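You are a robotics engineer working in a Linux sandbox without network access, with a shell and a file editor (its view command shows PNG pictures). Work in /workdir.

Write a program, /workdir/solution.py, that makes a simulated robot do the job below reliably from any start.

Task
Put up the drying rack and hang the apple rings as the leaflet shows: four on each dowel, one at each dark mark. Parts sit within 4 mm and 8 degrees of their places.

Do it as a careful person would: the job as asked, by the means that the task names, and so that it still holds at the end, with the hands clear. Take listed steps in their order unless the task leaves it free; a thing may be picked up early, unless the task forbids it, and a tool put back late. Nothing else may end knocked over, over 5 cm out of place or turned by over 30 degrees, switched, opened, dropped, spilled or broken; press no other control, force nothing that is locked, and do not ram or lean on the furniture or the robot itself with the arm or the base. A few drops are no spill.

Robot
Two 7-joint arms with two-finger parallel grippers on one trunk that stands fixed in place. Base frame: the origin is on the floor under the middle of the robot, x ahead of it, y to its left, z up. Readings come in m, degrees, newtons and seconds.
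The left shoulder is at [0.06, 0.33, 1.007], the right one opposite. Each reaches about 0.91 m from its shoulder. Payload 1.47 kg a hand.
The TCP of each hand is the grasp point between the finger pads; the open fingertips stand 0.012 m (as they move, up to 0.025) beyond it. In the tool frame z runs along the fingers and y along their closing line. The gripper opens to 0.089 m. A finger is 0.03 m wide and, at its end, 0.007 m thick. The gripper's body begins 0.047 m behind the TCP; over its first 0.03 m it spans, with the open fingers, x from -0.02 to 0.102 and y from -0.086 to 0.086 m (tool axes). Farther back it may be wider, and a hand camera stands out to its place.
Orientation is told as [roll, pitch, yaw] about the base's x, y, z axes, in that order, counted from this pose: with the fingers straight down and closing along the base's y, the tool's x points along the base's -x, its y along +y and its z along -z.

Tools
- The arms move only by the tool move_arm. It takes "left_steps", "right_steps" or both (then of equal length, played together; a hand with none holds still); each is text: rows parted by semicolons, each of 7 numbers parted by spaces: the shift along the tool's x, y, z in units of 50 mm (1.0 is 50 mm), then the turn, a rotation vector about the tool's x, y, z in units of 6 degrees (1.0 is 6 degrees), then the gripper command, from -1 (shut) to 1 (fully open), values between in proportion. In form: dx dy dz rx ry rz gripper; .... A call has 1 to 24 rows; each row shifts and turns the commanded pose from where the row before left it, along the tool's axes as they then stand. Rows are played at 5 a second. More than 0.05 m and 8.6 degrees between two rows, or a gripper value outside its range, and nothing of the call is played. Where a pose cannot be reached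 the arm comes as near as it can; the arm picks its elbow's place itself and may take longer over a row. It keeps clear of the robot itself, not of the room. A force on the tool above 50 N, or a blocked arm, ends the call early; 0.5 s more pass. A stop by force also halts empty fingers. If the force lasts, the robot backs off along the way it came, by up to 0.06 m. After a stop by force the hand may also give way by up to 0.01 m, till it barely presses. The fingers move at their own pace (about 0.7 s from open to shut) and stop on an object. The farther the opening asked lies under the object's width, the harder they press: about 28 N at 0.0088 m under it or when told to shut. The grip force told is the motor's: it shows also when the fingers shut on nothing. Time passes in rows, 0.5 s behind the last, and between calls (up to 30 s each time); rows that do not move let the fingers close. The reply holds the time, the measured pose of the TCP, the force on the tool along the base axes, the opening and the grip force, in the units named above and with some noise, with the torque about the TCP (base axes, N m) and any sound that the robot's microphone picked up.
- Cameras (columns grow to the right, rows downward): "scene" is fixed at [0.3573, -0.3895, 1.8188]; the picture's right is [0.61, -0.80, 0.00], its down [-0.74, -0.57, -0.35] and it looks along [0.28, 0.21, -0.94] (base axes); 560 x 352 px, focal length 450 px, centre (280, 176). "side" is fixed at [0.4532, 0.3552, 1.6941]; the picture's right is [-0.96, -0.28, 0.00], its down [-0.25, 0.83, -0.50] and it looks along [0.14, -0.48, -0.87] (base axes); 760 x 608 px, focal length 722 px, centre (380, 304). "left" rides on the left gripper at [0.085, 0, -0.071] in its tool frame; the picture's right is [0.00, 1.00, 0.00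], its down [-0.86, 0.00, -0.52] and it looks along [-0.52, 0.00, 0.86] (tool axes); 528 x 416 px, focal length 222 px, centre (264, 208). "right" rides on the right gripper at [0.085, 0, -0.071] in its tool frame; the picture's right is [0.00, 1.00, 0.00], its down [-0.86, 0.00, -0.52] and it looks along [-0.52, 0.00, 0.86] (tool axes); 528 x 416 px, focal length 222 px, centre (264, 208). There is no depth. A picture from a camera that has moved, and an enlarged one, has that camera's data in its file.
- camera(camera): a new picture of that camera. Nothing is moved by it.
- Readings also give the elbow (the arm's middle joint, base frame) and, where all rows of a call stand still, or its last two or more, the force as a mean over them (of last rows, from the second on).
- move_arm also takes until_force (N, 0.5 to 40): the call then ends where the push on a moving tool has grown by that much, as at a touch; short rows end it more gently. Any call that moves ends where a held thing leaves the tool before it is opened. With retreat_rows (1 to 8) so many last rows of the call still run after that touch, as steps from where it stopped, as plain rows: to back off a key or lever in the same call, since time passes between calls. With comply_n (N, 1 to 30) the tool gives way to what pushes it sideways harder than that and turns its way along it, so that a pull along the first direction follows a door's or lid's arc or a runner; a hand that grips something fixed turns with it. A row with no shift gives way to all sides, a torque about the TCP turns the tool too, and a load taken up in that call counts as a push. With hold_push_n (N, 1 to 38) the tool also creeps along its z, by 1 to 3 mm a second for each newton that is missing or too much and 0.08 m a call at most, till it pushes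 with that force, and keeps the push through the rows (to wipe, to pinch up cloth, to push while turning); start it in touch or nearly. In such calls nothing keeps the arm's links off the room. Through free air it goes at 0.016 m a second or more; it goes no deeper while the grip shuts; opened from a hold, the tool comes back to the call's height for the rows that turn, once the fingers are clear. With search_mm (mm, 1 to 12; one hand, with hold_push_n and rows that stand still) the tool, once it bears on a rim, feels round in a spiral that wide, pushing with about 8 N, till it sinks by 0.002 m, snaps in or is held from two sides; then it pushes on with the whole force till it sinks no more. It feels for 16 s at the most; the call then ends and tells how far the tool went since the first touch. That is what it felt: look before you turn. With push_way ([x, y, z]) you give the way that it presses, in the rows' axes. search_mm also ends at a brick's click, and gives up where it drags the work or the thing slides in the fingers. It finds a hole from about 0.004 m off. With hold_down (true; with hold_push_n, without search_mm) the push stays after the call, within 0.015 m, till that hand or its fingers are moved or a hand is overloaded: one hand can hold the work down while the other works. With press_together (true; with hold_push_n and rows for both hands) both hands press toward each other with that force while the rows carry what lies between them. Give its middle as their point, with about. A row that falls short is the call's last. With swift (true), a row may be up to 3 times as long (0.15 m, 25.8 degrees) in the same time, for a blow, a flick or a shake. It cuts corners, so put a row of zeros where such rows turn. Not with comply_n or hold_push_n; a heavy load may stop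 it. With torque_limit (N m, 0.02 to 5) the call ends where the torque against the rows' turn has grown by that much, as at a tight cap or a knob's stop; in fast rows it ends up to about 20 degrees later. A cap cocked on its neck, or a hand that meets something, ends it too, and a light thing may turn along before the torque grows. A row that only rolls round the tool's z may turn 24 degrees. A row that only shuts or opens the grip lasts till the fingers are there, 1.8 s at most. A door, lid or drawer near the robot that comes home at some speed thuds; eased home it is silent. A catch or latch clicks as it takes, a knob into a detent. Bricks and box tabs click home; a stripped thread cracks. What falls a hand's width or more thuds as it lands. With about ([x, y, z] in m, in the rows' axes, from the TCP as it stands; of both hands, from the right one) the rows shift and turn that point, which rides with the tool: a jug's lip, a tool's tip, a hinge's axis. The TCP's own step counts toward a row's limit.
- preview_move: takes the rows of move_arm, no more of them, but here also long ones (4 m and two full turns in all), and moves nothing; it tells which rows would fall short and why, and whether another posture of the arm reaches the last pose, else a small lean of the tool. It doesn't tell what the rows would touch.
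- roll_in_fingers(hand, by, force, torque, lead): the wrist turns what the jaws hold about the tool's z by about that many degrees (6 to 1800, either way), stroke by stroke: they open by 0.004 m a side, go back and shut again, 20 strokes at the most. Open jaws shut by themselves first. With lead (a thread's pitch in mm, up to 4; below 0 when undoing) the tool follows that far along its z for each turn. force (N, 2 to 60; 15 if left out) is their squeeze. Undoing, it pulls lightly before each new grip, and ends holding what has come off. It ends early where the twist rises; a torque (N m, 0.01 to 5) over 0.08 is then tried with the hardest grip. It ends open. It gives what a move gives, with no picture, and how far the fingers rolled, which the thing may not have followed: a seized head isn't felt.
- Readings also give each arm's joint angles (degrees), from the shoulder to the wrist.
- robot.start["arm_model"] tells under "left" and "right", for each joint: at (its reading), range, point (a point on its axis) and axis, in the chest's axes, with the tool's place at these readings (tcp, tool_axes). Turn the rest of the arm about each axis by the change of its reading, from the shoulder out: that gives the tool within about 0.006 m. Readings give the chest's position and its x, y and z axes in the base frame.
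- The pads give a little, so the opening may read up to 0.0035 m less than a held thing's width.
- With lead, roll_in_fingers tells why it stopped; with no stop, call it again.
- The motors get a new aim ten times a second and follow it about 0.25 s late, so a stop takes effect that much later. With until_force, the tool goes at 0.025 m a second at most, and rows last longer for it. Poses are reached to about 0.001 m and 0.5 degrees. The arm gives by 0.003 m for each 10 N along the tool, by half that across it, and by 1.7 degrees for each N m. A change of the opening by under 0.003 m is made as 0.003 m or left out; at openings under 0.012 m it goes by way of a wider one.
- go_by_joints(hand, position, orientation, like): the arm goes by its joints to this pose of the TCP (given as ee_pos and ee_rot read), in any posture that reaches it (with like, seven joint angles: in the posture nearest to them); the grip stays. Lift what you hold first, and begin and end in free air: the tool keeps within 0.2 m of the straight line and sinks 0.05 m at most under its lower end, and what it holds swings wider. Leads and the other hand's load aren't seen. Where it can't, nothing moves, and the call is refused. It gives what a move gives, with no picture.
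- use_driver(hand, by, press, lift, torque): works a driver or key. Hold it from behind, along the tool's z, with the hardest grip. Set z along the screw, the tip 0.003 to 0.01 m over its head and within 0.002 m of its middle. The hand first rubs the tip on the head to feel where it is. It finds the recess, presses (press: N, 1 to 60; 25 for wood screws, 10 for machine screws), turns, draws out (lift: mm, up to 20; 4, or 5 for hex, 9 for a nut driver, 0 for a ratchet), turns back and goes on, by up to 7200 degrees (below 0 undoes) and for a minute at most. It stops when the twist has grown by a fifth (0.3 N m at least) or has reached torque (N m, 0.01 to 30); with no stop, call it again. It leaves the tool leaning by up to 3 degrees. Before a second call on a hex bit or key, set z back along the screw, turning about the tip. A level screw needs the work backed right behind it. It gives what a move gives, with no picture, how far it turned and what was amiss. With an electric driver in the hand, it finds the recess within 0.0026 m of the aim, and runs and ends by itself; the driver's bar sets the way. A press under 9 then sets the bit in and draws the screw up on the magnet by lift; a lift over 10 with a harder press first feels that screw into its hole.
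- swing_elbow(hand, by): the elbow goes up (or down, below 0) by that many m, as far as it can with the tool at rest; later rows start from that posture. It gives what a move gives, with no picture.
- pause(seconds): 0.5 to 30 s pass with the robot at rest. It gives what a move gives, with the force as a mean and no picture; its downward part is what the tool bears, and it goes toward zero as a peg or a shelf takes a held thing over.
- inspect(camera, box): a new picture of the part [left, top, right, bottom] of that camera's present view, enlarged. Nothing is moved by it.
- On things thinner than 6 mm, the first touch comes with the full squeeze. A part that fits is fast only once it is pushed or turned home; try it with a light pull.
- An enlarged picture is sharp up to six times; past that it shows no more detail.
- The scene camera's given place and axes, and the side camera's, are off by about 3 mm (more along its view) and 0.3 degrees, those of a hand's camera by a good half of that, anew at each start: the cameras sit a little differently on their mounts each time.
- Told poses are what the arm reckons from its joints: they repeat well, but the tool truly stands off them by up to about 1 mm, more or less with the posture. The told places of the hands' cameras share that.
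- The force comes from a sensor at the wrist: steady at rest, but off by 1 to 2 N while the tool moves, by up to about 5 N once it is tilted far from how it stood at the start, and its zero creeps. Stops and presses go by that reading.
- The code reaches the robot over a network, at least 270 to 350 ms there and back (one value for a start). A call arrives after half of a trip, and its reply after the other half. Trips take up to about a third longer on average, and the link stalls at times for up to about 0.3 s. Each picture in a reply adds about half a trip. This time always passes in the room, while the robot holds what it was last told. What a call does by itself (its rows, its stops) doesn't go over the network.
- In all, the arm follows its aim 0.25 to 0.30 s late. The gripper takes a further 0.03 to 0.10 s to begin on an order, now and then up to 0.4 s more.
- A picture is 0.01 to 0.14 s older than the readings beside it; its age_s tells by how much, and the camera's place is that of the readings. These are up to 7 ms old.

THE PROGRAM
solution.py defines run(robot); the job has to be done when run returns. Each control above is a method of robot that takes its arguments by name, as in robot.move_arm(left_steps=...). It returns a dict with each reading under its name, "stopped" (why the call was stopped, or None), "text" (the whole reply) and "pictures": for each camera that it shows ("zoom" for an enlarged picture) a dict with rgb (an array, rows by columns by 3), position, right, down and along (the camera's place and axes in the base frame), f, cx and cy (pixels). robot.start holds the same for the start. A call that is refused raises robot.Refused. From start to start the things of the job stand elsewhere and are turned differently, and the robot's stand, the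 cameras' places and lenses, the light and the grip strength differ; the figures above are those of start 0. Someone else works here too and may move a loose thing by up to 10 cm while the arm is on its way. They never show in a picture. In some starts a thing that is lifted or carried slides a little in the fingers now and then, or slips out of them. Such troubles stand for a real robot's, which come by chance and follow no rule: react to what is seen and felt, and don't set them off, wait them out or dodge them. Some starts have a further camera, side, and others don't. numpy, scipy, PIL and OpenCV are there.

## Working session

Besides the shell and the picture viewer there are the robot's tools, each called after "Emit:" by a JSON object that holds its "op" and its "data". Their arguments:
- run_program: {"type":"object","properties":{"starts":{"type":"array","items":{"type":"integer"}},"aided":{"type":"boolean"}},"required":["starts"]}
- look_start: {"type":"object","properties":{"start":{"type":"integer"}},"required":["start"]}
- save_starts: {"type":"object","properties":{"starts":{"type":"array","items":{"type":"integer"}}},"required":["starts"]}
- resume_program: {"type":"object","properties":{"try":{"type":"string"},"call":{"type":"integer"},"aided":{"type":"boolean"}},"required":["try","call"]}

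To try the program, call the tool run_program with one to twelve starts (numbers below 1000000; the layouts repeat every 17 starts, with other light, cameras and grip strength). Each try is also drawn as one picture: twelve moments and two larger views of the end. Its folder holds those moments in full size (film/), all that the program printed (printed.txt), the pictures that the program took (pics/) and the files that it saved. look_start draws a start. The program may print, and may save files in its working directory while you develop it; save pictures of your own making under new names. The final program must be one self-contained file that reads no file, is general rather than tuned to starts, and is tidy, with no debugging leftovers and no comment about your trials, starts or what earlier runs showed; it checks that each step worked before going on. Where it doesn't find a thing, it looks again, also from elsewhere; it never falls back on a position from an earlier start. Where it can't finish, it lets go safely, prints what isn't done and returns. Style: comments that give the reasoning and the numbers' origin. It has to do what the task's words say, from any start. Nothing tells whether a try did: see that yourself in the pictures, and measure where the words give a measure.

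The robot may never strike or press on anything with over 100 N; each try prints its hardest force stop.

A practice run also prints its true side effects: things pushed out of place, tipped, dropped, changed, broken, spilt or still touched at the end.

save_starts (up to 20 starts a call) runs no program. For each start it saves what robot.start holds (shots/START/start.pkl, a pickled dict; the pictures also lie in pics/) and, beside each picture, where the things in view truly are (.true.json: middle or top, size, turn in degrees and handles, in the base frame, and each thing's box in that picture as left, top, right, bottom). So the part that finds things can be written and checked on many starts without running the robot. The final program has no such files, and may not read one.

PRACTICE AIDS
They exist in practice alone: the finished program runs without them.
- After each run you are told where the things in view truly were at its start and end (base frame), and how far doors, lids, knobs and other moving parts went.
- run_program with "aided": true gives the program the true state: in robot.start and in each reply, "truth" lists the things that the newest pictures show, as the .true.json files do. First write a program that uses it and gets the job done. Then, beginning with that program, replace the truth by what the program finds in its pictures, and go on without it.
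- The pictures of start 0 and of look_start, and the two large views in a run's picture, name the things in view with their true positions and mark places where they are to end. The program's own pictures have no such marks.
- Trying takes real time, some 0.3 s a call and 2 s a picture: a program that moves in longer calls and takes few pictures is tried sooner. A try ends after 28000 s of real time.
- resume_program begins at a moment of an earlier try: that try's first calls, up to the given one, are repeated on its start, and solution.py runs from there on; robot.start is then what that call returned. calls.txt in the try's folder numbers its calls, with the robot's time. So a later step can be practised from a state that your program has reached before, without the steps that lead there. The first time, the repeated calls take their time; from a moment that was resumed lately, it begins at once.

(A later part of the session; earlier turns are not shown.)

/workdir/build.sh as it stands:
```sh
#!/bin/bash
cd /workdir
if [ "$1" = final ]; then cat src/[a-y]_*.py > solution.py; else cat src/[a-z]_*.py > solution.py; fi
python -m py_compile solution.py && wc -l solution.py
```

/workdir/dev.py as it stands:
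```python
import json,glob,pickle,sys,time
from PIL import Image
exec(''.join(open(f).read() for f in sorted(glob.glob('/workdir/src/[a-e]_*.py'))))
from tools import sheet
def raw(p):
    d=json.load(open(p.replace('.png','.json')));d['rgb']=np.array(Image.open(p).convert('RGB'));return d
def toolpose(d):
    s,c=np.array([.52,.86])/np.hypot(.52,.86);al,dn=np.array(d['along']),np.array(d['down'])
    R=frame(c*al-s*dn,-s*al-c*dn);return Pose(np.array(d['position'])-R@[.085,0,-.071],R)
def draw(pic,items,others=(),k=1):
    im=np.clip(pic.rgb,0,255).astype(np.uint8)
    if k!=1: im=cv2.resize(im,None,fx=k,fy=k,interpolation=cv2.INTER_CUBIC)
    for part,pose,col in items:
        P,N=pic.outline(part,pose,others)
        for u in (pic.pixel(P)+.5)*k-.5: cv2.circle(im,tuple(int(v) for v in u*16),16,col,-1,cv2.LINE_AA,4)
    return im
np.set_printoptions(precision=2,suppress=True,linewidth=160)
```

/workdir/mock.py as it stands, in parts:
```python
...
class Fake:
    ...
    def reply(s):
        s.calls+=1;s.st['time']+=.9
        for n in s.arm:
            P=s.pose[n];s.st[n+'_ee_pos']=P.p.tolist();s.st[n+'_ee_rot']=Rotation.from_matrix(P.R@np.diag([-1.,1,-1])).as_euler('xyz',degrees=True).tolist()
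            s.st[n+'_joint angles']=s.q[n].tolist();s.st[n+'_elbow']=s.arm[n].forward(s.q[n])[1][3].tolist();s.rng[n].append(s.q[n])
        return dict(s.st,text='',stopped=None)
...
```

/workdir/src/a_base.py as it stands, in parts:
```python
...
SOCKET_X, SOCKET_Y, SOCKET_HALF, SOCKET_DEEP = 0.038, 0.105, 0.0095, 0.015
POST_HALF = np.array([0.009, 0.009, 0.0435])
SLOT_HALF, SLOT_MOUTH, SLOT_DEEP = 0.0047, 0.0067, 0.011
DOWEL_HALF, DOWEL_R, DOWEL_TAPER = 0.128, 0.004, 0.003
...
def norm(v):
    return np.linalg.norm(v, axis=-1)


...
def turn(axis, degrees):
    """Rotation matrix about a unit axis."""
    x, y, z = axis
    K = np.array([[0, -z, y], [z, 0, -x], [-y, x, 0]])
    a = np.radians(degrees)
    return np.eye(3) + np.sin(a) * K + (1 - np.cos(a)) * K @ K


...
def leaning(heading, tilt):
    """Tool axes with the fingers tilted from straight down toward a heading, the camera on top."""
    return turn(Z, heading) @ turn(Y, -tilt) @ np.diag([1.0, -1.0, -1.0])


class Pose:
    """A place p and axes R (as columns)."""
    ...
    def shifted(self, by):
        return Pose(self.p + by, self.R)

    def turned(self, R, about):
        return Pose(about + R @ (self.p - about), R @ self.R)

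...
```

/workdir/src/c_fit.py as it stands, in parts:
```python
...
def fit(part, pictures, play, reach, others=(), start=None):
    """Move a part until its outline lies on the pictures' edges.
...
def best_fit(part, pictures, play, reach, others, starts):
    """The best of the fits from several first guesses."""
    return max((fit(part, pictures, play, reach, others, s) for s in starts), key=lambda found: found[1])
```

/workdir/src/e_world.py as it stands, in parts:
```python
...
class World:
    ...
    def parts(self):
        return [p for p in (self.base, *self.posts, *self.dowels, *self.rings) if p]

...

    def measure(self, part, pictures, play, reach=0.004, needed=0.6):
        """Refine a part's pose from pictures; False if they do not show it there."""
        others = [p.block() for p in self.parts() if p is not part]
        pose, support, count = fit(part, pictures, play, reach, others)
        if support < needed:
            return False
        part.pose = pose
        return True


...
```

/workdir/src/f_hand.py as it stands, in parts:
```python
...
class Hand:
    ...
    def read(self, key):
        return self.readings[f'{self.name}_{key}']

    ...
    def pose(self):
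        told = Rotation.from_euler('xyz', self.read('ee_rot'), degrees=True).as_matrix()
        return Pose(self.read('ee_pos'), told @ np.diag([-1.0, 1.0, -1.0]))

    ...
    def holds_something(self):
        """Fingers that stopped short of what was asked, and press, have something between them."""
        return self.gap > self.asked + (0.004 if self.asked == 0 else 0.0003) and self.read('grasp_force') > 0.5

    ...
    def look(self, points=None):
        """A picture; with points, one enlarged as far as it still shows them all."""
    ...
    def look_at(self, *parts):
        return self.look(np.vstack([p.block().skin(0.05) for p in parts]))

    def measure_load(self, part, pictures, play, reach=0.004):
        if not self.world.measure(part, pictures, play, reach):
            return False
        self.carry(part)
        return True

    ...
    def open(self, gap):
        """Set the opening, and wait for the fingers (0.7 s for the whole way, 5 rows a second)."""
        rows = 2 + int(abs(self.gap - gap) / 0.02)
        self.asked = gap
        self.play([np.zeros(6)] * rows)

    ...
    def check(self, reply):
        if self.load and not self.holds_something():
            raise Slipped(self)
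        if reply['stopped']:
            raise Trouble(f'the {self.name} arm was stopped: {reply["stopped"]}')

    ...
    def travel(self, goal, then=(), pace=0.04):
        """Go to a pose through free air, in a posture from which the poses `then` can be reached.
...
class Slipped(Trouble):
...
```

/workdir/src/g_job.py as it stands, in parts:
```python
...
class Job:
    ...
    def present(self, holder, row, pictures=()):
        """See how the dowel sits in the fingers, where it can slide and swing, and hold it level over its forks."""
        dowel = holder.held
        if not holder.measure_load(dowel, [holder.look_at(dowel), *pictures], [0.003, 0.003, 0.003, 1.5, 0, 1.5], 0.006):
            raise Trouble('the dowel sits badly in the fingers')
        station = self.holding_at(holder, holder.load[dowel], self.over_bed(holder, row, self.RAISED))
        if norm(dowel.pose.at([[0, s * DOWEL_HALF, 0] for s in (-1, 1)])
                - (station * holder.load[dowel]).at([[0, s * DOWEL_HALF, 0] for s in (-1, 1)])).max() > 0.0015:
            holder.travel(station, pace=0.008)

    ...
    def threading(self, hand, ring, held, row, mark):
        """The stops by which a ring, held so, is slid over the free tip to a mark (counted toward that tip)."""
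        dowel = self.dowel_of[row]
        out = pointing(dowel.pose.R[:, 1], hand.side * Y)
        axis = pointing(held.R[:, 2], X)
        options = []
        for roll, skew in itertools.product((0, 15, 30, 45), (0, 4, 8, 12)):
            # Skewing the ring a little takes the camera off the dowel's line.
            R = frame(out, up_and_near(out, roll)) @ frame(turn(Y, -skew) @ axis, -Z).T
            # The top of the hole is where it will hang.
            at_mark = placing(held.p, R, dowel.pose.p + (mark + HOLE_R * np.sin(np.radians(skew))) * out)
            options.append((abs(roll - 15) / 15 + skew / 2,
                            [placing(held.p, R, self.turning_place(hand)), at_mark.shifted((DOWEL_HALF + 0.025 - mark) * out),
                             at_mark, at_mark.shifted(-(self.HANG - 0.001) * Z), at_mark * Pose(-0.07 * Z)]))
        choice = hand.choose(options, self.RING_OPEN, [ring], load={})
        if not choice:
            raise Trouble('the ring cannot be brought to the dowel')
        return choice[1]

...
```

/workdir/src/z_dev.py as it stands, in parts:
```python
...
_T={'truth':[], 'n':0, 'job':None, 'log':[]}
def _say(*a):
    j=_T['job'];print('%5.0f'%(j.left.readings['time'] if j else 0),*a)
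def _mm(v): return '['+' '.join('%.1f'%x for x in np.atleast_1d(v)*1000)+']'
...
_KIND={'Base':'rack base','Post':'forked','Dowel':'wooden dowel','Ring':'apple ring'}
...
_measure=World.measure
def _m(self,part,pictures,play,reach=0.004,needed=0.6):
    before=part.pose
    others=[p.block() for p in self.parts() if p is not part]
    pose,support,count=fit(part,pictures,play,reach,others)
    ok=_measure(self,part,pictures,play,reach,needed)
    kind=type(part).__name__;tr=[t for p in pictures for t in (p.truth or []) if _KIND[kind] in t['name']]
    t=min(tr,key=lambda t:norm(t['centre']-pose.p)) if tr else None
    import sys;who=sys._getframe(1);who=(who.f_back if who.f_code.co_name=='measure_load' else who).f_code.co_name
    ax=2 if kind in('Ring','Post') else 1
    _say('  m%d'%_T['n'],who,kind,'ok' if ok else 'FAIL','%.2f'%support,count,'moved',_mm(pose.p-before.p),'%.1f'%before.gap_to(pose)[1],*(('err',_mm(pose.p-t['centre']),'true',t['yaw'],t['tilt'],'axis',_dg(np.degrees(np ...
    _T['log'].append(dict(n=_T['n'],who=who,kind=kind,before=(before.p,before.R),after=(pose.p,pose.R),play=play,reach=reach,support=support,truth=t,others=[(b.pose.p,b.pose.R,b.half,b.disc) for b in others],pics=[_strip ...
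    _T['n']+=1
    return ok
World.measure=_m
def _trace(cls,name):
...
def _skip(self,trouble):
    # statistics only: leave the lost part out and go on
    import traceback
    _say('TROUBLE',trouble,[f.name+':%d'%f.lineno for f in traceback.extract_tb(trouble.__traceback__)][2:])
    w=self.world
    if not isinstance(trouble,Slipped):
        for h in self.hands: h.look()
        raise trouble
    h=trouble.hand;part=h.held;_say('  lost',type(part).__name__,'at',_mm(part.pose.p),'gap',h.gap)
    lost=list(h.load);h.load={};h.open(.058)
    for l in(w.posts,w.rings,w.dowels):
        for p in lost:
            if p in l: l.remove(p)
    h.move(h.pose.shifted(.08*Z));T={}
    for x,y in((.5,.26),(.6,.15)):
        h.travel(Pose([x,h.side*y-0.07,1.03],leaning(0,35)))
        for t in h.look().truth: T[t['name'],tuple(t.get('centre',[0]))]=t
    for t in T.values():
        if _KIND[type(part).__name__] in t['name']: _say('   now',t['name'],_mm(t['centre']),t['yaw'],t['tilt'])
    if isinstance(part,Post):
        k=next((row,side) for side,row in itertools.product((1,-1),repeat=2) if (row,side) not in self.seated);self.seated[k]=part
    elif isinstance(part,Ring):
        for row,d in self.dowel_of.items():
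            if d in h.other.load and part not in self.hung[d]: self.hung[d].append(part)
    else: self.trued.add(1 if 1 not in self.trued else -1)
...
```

```bash
cd /workdir && cat lg.sh; sed -n '/take_dowel right/,/take_dowel left/p' runs/016_start13/log.txt | cut -c1-175; tail -3 runs/016_start13/log.txt; echo; tail -12 runs/016_start3/log.txt | cut -c1-175
```

```text
#!/bin/bash
for d in "$@"; do echo == $d; grep -v "^  File\|^    [a-zA-Z_]\|^ *~\|^$\|EXC" runs/$d/log.txt | cut -c1-200; done
  146 > take_dowel right 1
  153   m16 take_dowel Dowel ok 0.94 105 moved [-0.3 -0.2 0.2] 0.2 err [-0.3 -0.2 0.2] true -91.0 11 axis [0.8 89.2 0.0]
  158   grasp True 0.008 27.4 J [18.6 44.5 -16.1 88.4 -135.1 -44.1 65.1]
  166   hop right True [6.0 36.0 -11.0 92.0 -116.0 -33.0 29.0] [0.0 0.0 -0.0 0.0 0.0 -0.0 -0.0]
  167   hop right True [-1.0 34.0 -3.0 100.0 -100.0 -26.0 7.0] [1.0 -0.0 -1.0 0.0 0.0 -0.0 -0.0]
  169   hop right True [-6.0 33.0 4.0 111.0 -69.0 -25.0 -29.0] [1.0 0.0 -1.0 0.0 1.0 -1.0 -1.0]
  171   hop right True [3.0 42.0 -3.0 113.0 -33.0 -45.0 -64.0] [1.0 0.0 -1.0 0.0 0.0 -0.0 0.0]
  172   hop right True [3.0 46.0 -2.0 110.0 -28.0 -50.0 -70.0] [0.0 0.0 -0.0 0.0 1.0 -0.0 0.0]
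  172 > take_ring left 1 -0.063
  178   m17 take_ring Ring ok 0.95 150 moved [-0.9 -1.0 -0.6] 0.4 err [-0.9 -1.0 -0.1] true -124.0 0 axis [0.1 -0.4 89.6]
  184   grasp True 0.0559 2.3 J [15.2 44.5 0.3 126.5 0.5 -47.6 -0.4]
  188 > thread left 1 -0.063
  198   m18 thread Ring ok 0.91 130 moved [0.4 -0.6 -0.3] 2.1 err [0.5 -2.2 0.5] true -1.0 83 axis [-8.2 78.1 8.6]
  198   m19 present Dowel ok 0.83 70 moved [-0.4 0.2 -0.3] 0.2 err [-0.9 -0.2 -0.4] true -88.0 49 axis [-2.6 87.4 -0.2]
  215   m20 thread Ring ok 0.68 124 moved [-0.0 0.4 -0.6] 3.7 err [-0.1 -1.6 -0.8] true 6.0 90 axis [-6.3 83.7 0.4]
  215   m21 present Dowel ok 0.84 146 moved [0.6 0.2 -0.3] 0.3 err [-0.4 0.1 0.2] true -88.0 49 axis [-2.4 87.6 -0.4]
  217 > take_ring left 1 -0.021
  226   m22 take_ring Ring ok 0.94 150 moved [-0.8 -0.2 -0.2] 0.5 err [-0.8 -0.2 0.3] true -127.0 0 axis [-0.5 -0.2 89.5]
  231   grasp True 0.0559 3.4 J [17.9 53.0 -1.8 105.8 1.7 -36.2 0.4]
  235 > thread left 1 -0.021
  246   m23 thread Ring ok 0.91 133 moved [-0.1 -1.6 -0.2] 2.3 err [0.2 -2.8 0.2] true 0.0 83 axis [-6.0 78.7 9.5]
  246   m24 present Dowel ok 0.84 57 moved [-0.1 -0.1 -0.2] 0.2 err [-0.6 0.1 -0.7] true -87.0 50 axis [-2.8 87.2 -0.2]
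  257   m25 thread Ring ok 0.68 128 moved [0.4 1.2 0.7] 1.5 err [-0.1 -1.5 0.1] true 4.0 90 axis [-4.3 85.7 0.2]
  257   m26 present Dowel ok 0.83 118 moved [0.6 -0.5 0.5] 0.5 err [-0.0 -0.2 -0.3] true -87.0 50 axis [-2.8 87.2 0.3]
  257 > take_ring left 1 0.021
  259   swing failed left [756.1 249.1 841.7] [36.0 48.6 -18.3 58.9 34.0 53.2 99.7]
  266   m27 take_ring Ring ok 0.95 150 moved [-0.6 0.5 -0.6] 0.4 err [-0.6 0.5 -0.1] true -106.0 0 axis [0.0 -0.4 89.6]
  271   grasp True 0.0568 3.7 J [-3.6 52.1 6.6 107.7 -15.2 -36.0 -0.8]
  275 > thread left 1 0.021
  286   m28 thread Ring ok 0.94 140 moved [0.3 -1.5 -0.2] 3.0 err [0.0 -1.9 0.6] true 3.0 90 axis [-4.7 84.8 2.3]
  286   m29 present Dowel ok 0.77 40 moved [0.3 -0.1 -0.4] 0.2 err [0.4 -0.5 -0.7] true -87.0 51 axis [-3.0 87.0 0.1]
  298   m30 thread Ring ok 0.77 127 moved [-0.3 2.0 0.9] 0.6 err [-0.1 -1.4 -0.1] true 2.0 90 axis [-2.8 87.1 0.5]
  298   m31 present Dowel ok 0.85 98 moved [0.1 0.1 0.4] 0.3 err [0.3 -0.2 -0.7] true -87.0 52 axis [-2.8 87.2 0.2]
  298 > take_ring left 1 0.063
  308   m32 take_ring Ring ok 0.93 150 moved [-1.1 -0.3 -0.6] 0.4 err [-1.1 -0.3 -0.1] true -101.0 0 axis [0.0 -0.4 89.6]
  312   grasp True 0.0568 3.2 J [-1.1 42.9 -0.5 130.9 -17.1 -50.8 2.0]
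  317 > thread left 1 0.063
  328   m33 thread Ring ok 0.93 139 moved [0.2 -1.3 -0.6] 2.5 err [-0.7 -1.5 -0.4] true 3.0 90 axis [-4.3 85.1 2.4]
  328   m34 present Dowel ok 0.77 37 moved [-0.0 -0.1 -0.3] 0.3 err [0.3 -0.5 -0.8] true -87.0 52 axis [-2.9 87.1 -0.0]
  337   m35 thread Ring ok 0.89 125 moved [0.5 0.9 -0.2] 0.3 err [-0.4 -0.5 -0.2] true 3.0 90 axis [-3.1 86.9 0.2]
  337   m36 present Dowel ok 0.84 69 moved [0.3 -0.1 -0.2] 0.1 err [0.6 -0.4 -0.2] true -87.0 52 axis [-2.8 87.2 -0.1]
  337 > lay right 1
  341   m37 find_base_again Base ok 0.83 80 moved [-0.2 -0.5 -0.6] 0.2 err [-1.9 -0.4 -0.2] true -87.0 0 axis [-2.6 87.4 0.0]
  341   m38 present Dowel ok 0.84 119 moved [-1.0 1.0 0.1] 0.5 err [-0.4 0.4 -0.1] true -87.0 52 axis [-2.5 87.5 -0.4]
  354   m39 find_base_again Base ok 0.84 104 moved [0.2 -0.2 -0.0] 0.0 err [-1.7 -0.6 -0.2] true -87.0 0 axis [-2.6 87.4 0.0]
  354   m40 inspect_row Dowel ok 0.88 75 moved [0.1 0.2 -0.0] 0.1 err [-1.0 -0.1 1.8] true -87.0 56 axis [-2.7 87.3 0.0]
  354   m41 inspect_row Ring ok 0.69 128 moved [-0.3 1.7 -0.1] 3.3 err [-1.3 0.5 1.8] true 6.0 90 axis [-5.9 84.1 -0.1]
  354   m42 inspect_row Ring ok 0.67 121 moved [0.7 1.1 -0.1] 1.5 err [-1.3 -0.3 1.8] true 4.0 90 axis [-4.1 85.9 -0.2]
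  354   m43 inspect_row Ring ok 0.78 47 moved [-0.1 1.1 0.0] 0.1 err [-1.1 -0.2 1.9] true 2.0 90 axis [-2.5 87.5 0.0]
  354   m44 inspect_row Ring ok 0.80 114 moved [0.2 0.4 -0.0] 0.3 err [-1.7 -1.0 1.8] true 3.0 90 axis [-2.9 87.1 -0.0]
  354 > centre right 1
  368   grasp True 0.008 28.0 J [2.2 52.8 -3.1 106.5 -29.4 -53.6 -70.0]
  379   m45 find_base_again Base ok 0.84 105 moved [0.2 0.0 -0.0] 0.0 err [-1.5 -0.6 -0.2] true -87.0 0 axis [-2.6 87.4 0.0]
  379   m46 inspect_row Dowel ok 0.84 81 moved [0.2 -0.4 -0.4] 0.0 err [-1.4 -0.4 1.4] true -87.0 55 axis [-2.6 87.4 0.0]
  379   m47 inspect_row Ring ok 0.73 126 moved [-0.1 0.2 -0.1] 3.2 err [-1.8 -0.2 1.5] true 6.0 90 axis [-5.8 84.2 -0.1]
  379   m48 inspect_row Ring ok 0.75 117 moved [0.5 0.3 -0.0] 1.6 err [-1.0 0.1 1.5] true 4.0 90 axis [-4.2 85.8 -0.2]
  379   m49 inspect_row Ring ok 0.79 47 moved [0.1 0.0 0.0] 0.6 err [-1.4 -0.1 1.6] true 2.0 90 axis [-2.2 87.8 -0.4]
  379   m50 inspect_row Ring ok 0.79 118 moved [0.3 0.4 -0.0] 0.2 err [-1.0 -0.5 1.5] true 3.0 90 axis [-2.8 87.2 0.1]
  384 > take_dowel left -1
END forked [-39.5 -104.1 38] y0 t0 [36.5 -106.1 38] y0 t0 [-37.5 106.1 38] y-1 t0 [38.5 104.1 38] y-1 t0
END wooden [38 -1 73] y0 t55 [-37.2 16 73] y-1 t36
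END apple [-15 -209.5 0] y-37 t0 [37.8 -62.1 67] y3 t90 [-38.5 -47 67] y-1 t90 [38 -20 67] y1 t90 [38.2 22 67] y-1 t90 [-37.2 35 67] y-3 t90 [38.4 63.1 67] y0 t90 [-36 77 67] y-2 t90

    return f(self,*a,**k)
  File "solution.py", line 1244, in thread
    self.present(holder, row, [picture])
    ~~~~~~~~~~~~^^^^^^^^^^^^^^^^^^^^^^^^
  File "solution.py", line 1140, in present
    raise Trouble('the dowel sits badly in the fingers')
<run_path>.Trouble: the dowel sits badly in the fingers

  360 finished
END forked [-38.1 -104.6 38] y0 t0 [38.2 -105.6 38] y1 t0 [-38.3 104.6 38] y0 t0 [37.1 104.7 38] y0 t0
END wooden [-170.8 20 8] y-12 t11 [40.6 -15.3 115] y-2 t52 [40.6 -15.3 114] y-2 t52
END apple [-57 -321.8 0] y10 t0 [-96.4 -219.1 0] y31 t0 [6.4 -197.7 0] y-5 t0 [38.2 -76.4 109] y-1 t91 [39.2 -76.5 109] y-1 t91 [39.7 -33.3 109] y1 t91 [40.9 6.8 108] y-2 t91 
```

View /workdir/runs/016_start13/film.png

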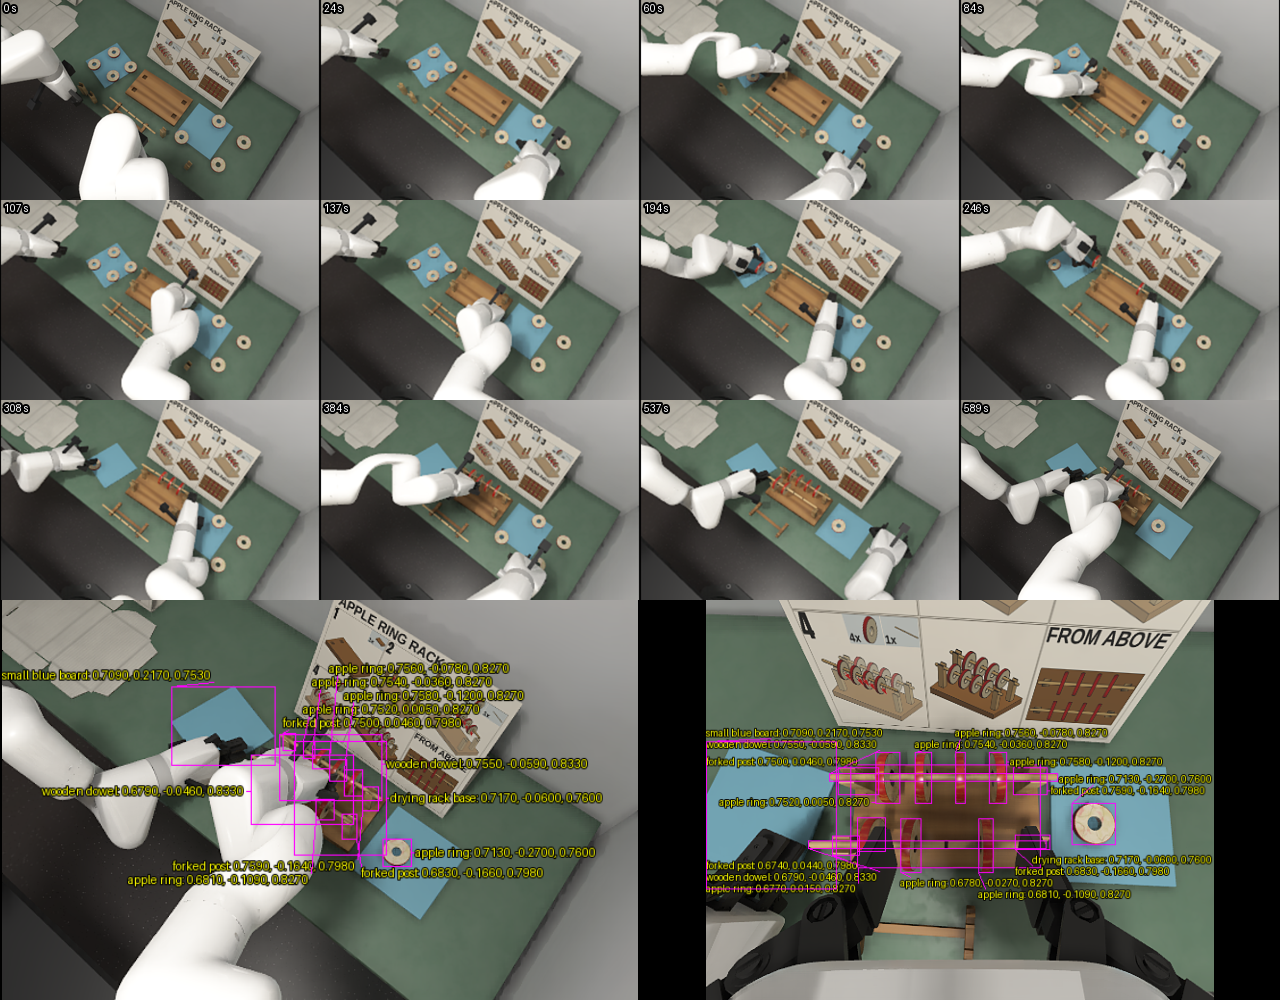

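```bash
cd /workdir && grep -v "^ *[0-9]* *hop" runs/016_start3/log.txt | sed -n '/take_dowel right/,/TROUBLE/p' | grep "present\|thread\|!" | cut -c1-165; echo; grep -B5 -A8 "TROUBLE the left" runs/016_start14/log.txt | cut -c1-170; grep -B6 -A6 "TROUBLE the right" runs/016_start13/log.txt | cut -c1-170; grep -h "insert Post" runs/016*/log.txt | cut -c1-140 | head -12
```

```text
  194 > thread left 1 -0.063
  205   m18 thread Ring ok 0.92 132 moved [0.5 -1.1 -0.3] 2.0 err [0.7 -1.2 1.1] true -172.0 84 axis [-11.9 75.6 8.0]
  205   m19 present Dowel ok 0.85 72 moved [0.4 0.2 0.3] 0.2 err [-1.2 0.5 -1.0] true -84.0 49 axis [-6.2 83.8 -0.1]
  218   m20 thread Ring ok 0.74 131 moved [2.7 0.1 1.1] 3.8 err [0.8 -2.0 0.5] true -170.0 90 axis [-10.5 79.5 0.3]
  218   m21 present Dowel ok 0.77 146 moved [4.9 -1.5 -2.6] 0.7 err [2.7 -1.0 -2.8] true -84.0 49 axis [-6.4 83.6 -0.2]
  239 > thread left 1 -0.021
  250   m23 thread Ring ok 0.93 136 moved [0.5 -1.5 -0.4] 2.4 err [0.8 -1.1 1.0] true 10.0 84 axis [-12.1 75.1 8.4]
  250   m24 present Dowel ok 0.86 56 moved [-3.1 2.0 1.3] 0.9 err [-0.9 1.2 -1.3] true -84.0 50 axis [-5.5 84.5 -0.3]
  265   m25 thread Ring ok 0.71 127 moved [1.6 0.7 0.2] 3.4 err [0.9 -1.1 0.4] true 9.0 90 axis [-9.7 80.2 0.8]
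  265   m26 present Dowel ok 0.83 115 moved [3.0 -2.2 -1.0] 0.8 err [1.9 -1.1 -1.0] true -83.0 50 axis [-7.2 82.7 0.3]
  287 > thread left 1 0.021
  298   m28 thread Ring ok 0.95 136 moved [0.2 -1.2 -0.2] 2.3 err [0.4 -0.2 0.5] true 7.0 90 axis [-7.7 82.0 2.2]
  298   m29 present Dowel ok 0.80 36 moved [-2.1 1.0 0.4] 0.3 err [-0.4 -0.3 -1.0] true -84.0 50 axis [-6.6 83.4 -0.0]
  310   m30 thread Ring ok 0.78 127 moved [1.8 1.7 1.6] 0.4 err [0.7 0.1 0.9] true 6.0 90 axis [-6.2 83.8 -0.2]
  310   m31 present Dowel ok 0.80 97 moved [2.6 -0.6 -0.6] 0.5 err [1.9 -0.1 -1.4] true -84.0 51 axis [-6.1 83.9 0.1]
  331 > thread left 1 0.063
  342   m33 thread Ring ok 0.95 139 moved [0.3 -1.5 -0.3] 1.5 err [0.9 -1.2 1.2] true -168.0 92 axis [-7.1 82.8 1.2]
  342   m34 present Dowel ok 0.79 36 moved [-1.8 0.9 0.5] 0.3 err [-1.4 -0.3 -0.4] true -84.0 51 axis [-6.5 83.5 -0.2]
  360   m35 thread Ring ok 0.84 122 moved [6.9 2.9 -0.0] 1.9 err [1.2 0.2 1.1] true -1.0 91 axis [-4.9 84.9 -1.1]
  360   m36 present Dowel FAIL 0.56 74 moved [2.5 -3.8 -0.2] 2.3 err [-1.2 -4.1 -0.1] true -85.0 52 axis [-8.4 81.5 1.1]
  360 TROUBLE the dowel sits badly in the fingers ['work_on_row:984', 'g:1372', 'thread:1244', 'present:1140']

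  229   m20 thread Ring ok 0.80 129 moved [0.1 1.6 -0.1] 4.0 err [-0.5 -3.1 1.3] true 176.0 90 axis [3.1 86.9 -0.0]
  229   m21 present Dowel ok 0.80 148 moved [-0.6 -0.4 0.2] 0.4 err [-1.1 -1.1 1.5] true -89.0 49 axis [-1.2 88.8 0.3]
  231 > take_ring left 1 -0.021
  240   m22 take_ring Ring ok 0.95 150 moved [-0.7 -1.1 -0.2] 0.4 err [-0.7 -1.1 0.3] true 1.0 0 axis [-0.4 -0.1 89.6]
  245   grasp True 0.0557 1.4 J [7.8 43.6 -0.7 130.7 -8.4 -51.9 1.4]
  250 TROUBLE the left hand lost what it held ['work_on_row:983', 'g:1372', 'take_ring:1189', 'travel:837', 'go_low:846', 'move:809', 'check:816']
  250   lost Ring at [741.8 202.1 787.6] gap 0.0557
  258    now apple ring [612.0 364.0 760.0] -172.0 0
  258    now apple ring [743.0 202.0 760.0] 1.0 10
  258    now apple ring [766.0 327.0 760.0] 44.0 0
  258    now apple ring [785.0 -81.0 869.0] 177.0 90
  258    now apple ring [690.0 -211.0 760.0] -99.0 0
  258    now apple ring [676.0 -299.0 760.0] -99.0 0
  258    now apple ring [778.0 -225.0 760.0] -99.0 0
  500   m61 present Dowel ok 0.90 112 moved [-0.3 -0.0 0.1] 0.1 err [-0.4 0.2 0.6] true -88.0 50 axis [-2.2 87.8 0.1]
  502 > take_ring right -1 0.021
  510   m62 take_ring Ring ok 0.96 150 moved [-0.8 -0.2 0.2] 0.6 err [-0.8 -0.2 0.7] true -30.0 0 axis [-0.6 -0.0 89.4]
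  515   grasp True 0.0559 1.3 J [-12.3 28.5 -3.5 125.2 133.8 37.6 -156.5]
  520 > thread right -1 0.021
  523   hop right True [6.0 36.0 2.0 101.0 122.0 7.0 -108.0] [2.0 -0.0 -2.0 0.0 1.0 1.0 1.0]
  524 TROUBLE the right hand lost what it held ['work_on_row:984', 'g:1372', 'thread:1223', 'travel:837', 'go_low:851', '<genexpr>:851', '_s2:1384', 'swing:874', 'check:8
  524   lost Ring at [721.1 -269.6 788.1] gap 0.0559
  533    now apple ring [752.0 5.0 827.0] 3.0 90
  533    now apple ring [758.0 -120.0 827.0] 6.0 90
  533    now apple ring [754.0 -36.0 827.0] 2.0 90
  533    now apple ring [756.0 -78.0 827.0] 4.0 90
  533    now apple ring [676.0 -28.0 868.0] -179.0 90
   48   m1 insert Post ok 0.83 45 moved [-0.1 -0.4 -0.5] 0.1 err [-0.4 -0.7 -0.7] true -87.0 0 axis [0.1 -0.3 89.7]
   60   m3 insert Post ok 0.73 54 moved [-0.1 -0.5 -0.3] 0.4 err [-1.1 0.0 -0.5] true -87.0 0 axis [0.4 0.1 89.6]
   78   m5 insert Post ok 0.84 44 moved [0.4 -0.2 -0.4] 0.1 err [-1.1 -0.4 -0.6] true -87.0 0 axis [0.1 -0.3 89.7]
   86   m7 insert Post ok 0.78 54 moved [-0.1 0.1 -0.3] 0.5 err [-0.9 -0.7 -0.5] true -88.0 0 axis [0.5 0.1 89.5]
  107   m9 insert Post ok 0.82 44 moved [0.1 -0.2 -0.4] 0.1 err [-0.1 0.2 -0.9] true -88.0 0 axis [-0.3 -0.1 89.7]
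  119   m11 insert Post ok 0.80 55 moved [-0.4 -1.0 -0.3] 0.3 err [-0.9 -1.2 0.7] true -88.0 0 axis [0.3 0.0 89.7]
  137   m13 insert Post ok 0.85 45 moved [-0.5 -0.0 -0.7] 0.2 err [-0.6 0.5 -1.1] true -87.0 0 axis [-0.3 -0.1 89.6]
  146   m15 insert Post ok 0.77 55 moved [0.1 -0.4 -0.5] 0.5 err [-0.6 -0.9 -0.5] true -87.0 0 axis [0.4 0.1 89.6]
   51   m1 insert Post ok 0.89 45 moved [0.2 0.1 -0.5] 0.2 err [-0.7 -1.2 0.1] true -89.0 0 axis [0.1 0.0 89.9]
   61   m3 insert Post ok 0.79 54 moved [-0.0 0.1 -0.5] 0.3 err [-1.2 -0.8 0.3] true -90.0 0 axis [0.2 0.2 89.7]
   84   m5 insert Post ok 0.87 44 moved [0.1 -0.3 -0.2] 0.1 err [-1.2 -1.4 -0.3] true -90.0 0 axis [-0.0 -0.1 89.9]
   93   m7 insert Post ok 0.83 54 moved [0.0 -0.3 -0.2] 0.4 err [-1.6 -0.9 -0.4] true -89.0 0 axis [0.3 0.1 89.7]
```

```bash
cd /workdir && cat fits.py | head -50
```

```text
from dev import *
import os
def load(run):
    L=pickle.load(open('runs/%s/fits.pkl'%run,'rb'));J={}
    for f in glob.glob('runs/%s/pics/*.json'%run):
        if f.endswith('true.json'): continue
        d=json.load(open(f));J[f]=d
    for e in L:
        for p in e['pics']:
            c=[f for f,d in J.items() if abs(d['f']-p['f'])<.06 and norm(np.array(d['position'])-p['told'])<2e-4 and ('cx' not in p or abs(d['cx']-p['cx'])+abs(d['cy']-p['cy'])<.2)]
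            p['file']=sorted(c)[0].replace('.json','.png') if c else None
    return L
def pictures(e):
    out=[]
    for p in e['pics']:
        r=raw(p['file']);out.append(Picture(r,Pose(p['eye'],p['axes'].T),[Block(Pose(a,R),h,d) for a,R,h,d in p['hands']]))
    return out
def part(e): return globals()[e['kind']](Pose(*e['before']))
def others(e): return [Block(Pose(a,R),h,d) for a,R,h,d in e['others']]
def show(e,pose=None):
    P=part(e);return [draw(p,[(P,P.pose,(0,0,255)),(P,pose or Pose(*e['after']),(255,0,0))],others(e)) for p in pictures(e)]
if __name__=='__main__':
    ims=[];cache={}
    for a in sys.argv[1:]:
        run,ns=a.split(':');L=cache.setdefault(run,load(run))
        for n in ns.split(','): ims+=show(L[int(n)])
    sheet(ims,min(3,len(ims)),'pics/f.png',1 if len(ims)<3 else .85)
```

```bash
cd /workdir && ls runs/016_start14; grep -n "" runs/016_start14/calls.txt | awk 'NR>=150 && NR<=162' | cut -c1-200; grep -h "grasp True 0.05" runs/016*/log.txt | awk '{printf "%s/%s ", $4,$5}'; python fits.py 016_start3:21,35,36
```

```text
calls.txt
film
film.png
fits.pkl
log.txt
pics
printed.txt
solution.py
150:150 249.6 s move_arm
151:151 250.9 s move_arm
152:152 252.8 s move_arm
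153:153 253.9 s move_arm
154:154 256.1 s go_by_joints
155:155 256.5 s camera
156:156 258.4 s go_by_joints
157:157 258.8 s camera
158:158 260.8 s move_arm
159:159 263.4 s go_by_joints
160:160 264.9 s move_arm
161:161 265.2 s inspect
162:162 267.0 s move_arm
0.0559/2.3 0.0559/3.4 0.0568/3.7 0.0568/3.2 0.0568/3.2 0.0568/3.2 0.0559/1.3 0.0559/3.3 0.0564/5.6 0.0557/1.4 0.0569/4.6 0.0564/5.0 0.056/3.0 0.0564/3.4 0.0568/3.3 0.0568/3.3 
```

View /workdir/pics/f.png

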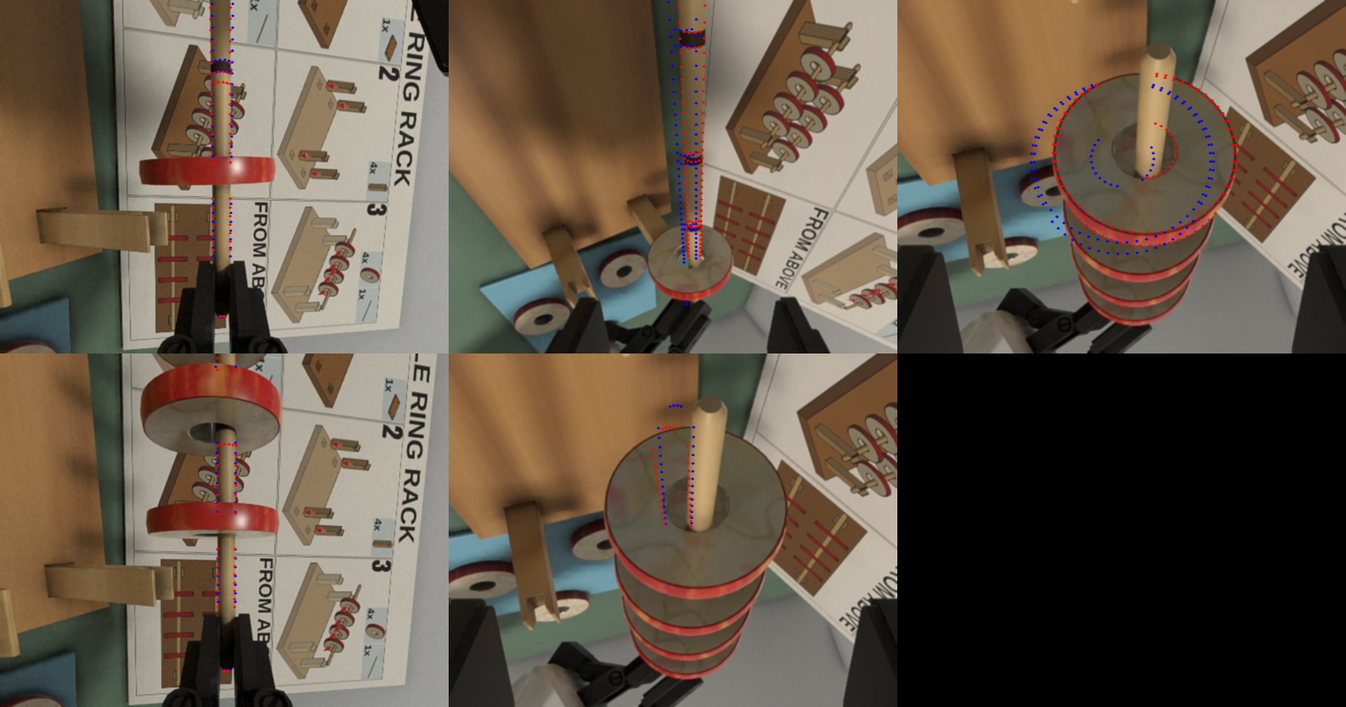

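```bash
cd /workdir
python - <<'EOF'
s=open('src/a_base.py').read()
s=s.replace("0.009, 0.009, 0.0435","0.009, 0.009, 0.043").replace("0.0047, 0.0067, 0.011","0.0047, 0.0067, 0.012")
open('src/a_base.py','w').write(s)
s=open('src/f_hand.py').read()
s=s.replace('''        if self.load and not self.holds_something():
            raise Slipped(self)''','''        if self.load and ('left the tool' in (reply['stopped'] or '') or self.gap < 0.004):
            raise Slipped(self)''')
s=s.replace('''    def measure_load(self, part, pictures, play, reach=0.004):
        if not self.world.measure(part, pictures, play, reach):''','''    def measure_load(self, part, pictures, play, reach=0.004, starts=()):
        if not self.world.measure(part, pictures, play, reach, starts=starts):''')
open('src/f_hand.py','w').write(s)
s=open('src/e_world.py').read()
s=s.replace('''reach=0.004, needed=0.6):''','''reach=0.004, needed=0.6, starts=()):''').replace('''        pose, support, count = fit(part, pictures, play, reach, others)
''','''        pose, support, count = best_fit(part, pictures, play, reach, others, [part.pose, *starts])
''')
open('src/e_world.py','w').write(s)
s=open('src/g_job.py').read()
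s=s.replace("at_mark.shifted(-(self.HANG - 0.001) * Z)","at_mark.shifted(-(self.HANG - 0.003) * Z)")
s=s.replace('''        if not holder.measure_load(dowel, [holder.look_at(dowel), *pictures], [0.003, 0.003, 0.003, 1.5, 0, 1.5], 0.006):''','''        swung = [dowel.pose.turned(turn(holder.pose.R[:, 1], a), holder.pose.p) for a in (-4, -2, 2, 4)]
        if not holder.measure_load(dowel, [holder.look_at(dowel), *pictures], [0.003, 0.003, 0.003, 1.5, 0, 1.5], 0.006, swung):''')
open('src/g_job.py','w').write(s)
s=open('src/z_dev.py').read()
s=s.replace("def _m(self,part,pictures,play,reach=0.004,needed=0.6):","def _m(self,part,pictures,play,reach=0.004,needed=0.6,starts=()):")
s=s.replace("pose,support,count=fit(part,pictures,play,reach,others)","pose,support,count=best_fit(part,pictures,play,reach,others,[part.pose,*starts])").replace("ok=_measure(self,part,pictures,play,reach,needed)","ok=_measure(self,part,pictures,play,reach,needed,starts)")
s=s.replace("    _T['n']+=1\n","    _T['n']+=1\n    if not ok: _T['failed']=(part,t)\n")
s=s.replace('''    if not isinstance(trouble,Slipped):
''','''    if 'not where it was' in str(trouble):
        part,t=_T['failed'];T={}
        for h in self.hands:
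            if not h.load:
                for x,y in((.5,.26),(.6,.15)):
                    h.travel(Pose([x,h.side*y-0.07,1.03],leaning(0,35)))
                    for t in h.look().truth: T[t['name'],tuple(t.get('centre',[0]))]=t
        T=[t for t in T.values() if _KIND[type(part).__name__] in t['name'] and all(norm(p.pose.p-t['centre'])>.006 for p in w.parts() if p is not part)]
        t=min(T,key=lambda t:norm(part.pose.p-t['centre']));_say('TROUBLE moved',type(part).__name__,_mm(t['centre']-part.pose.p),t['yaw'],t['tilt'])
        part.pose=Pose(t['centre'],turn(Z,t['yaw']+90));return
    if not isinstance(trouble,Slipped):
''')
s=s.replace("if d in h.other.load and part not in self.hung[d]: self.hung[d].append(part)","if d in h.other.load and part not in self.hung[d]: self.hung[d].append(self.hung[d][0] if self.hung[d] else part)")
s=s.replace("[f.name+':%d'%f.lineno for f in traceback.extract_tb(trouble.__traceback__)][2:]","*[f.name for f in traceback.extract_tb(trouble.__traceback__) if len(f.name)>3][2:5]")
open('src/z_dev.py','w').write(s)
EOF
./build.sh
```

```text
1481 solution.py
```

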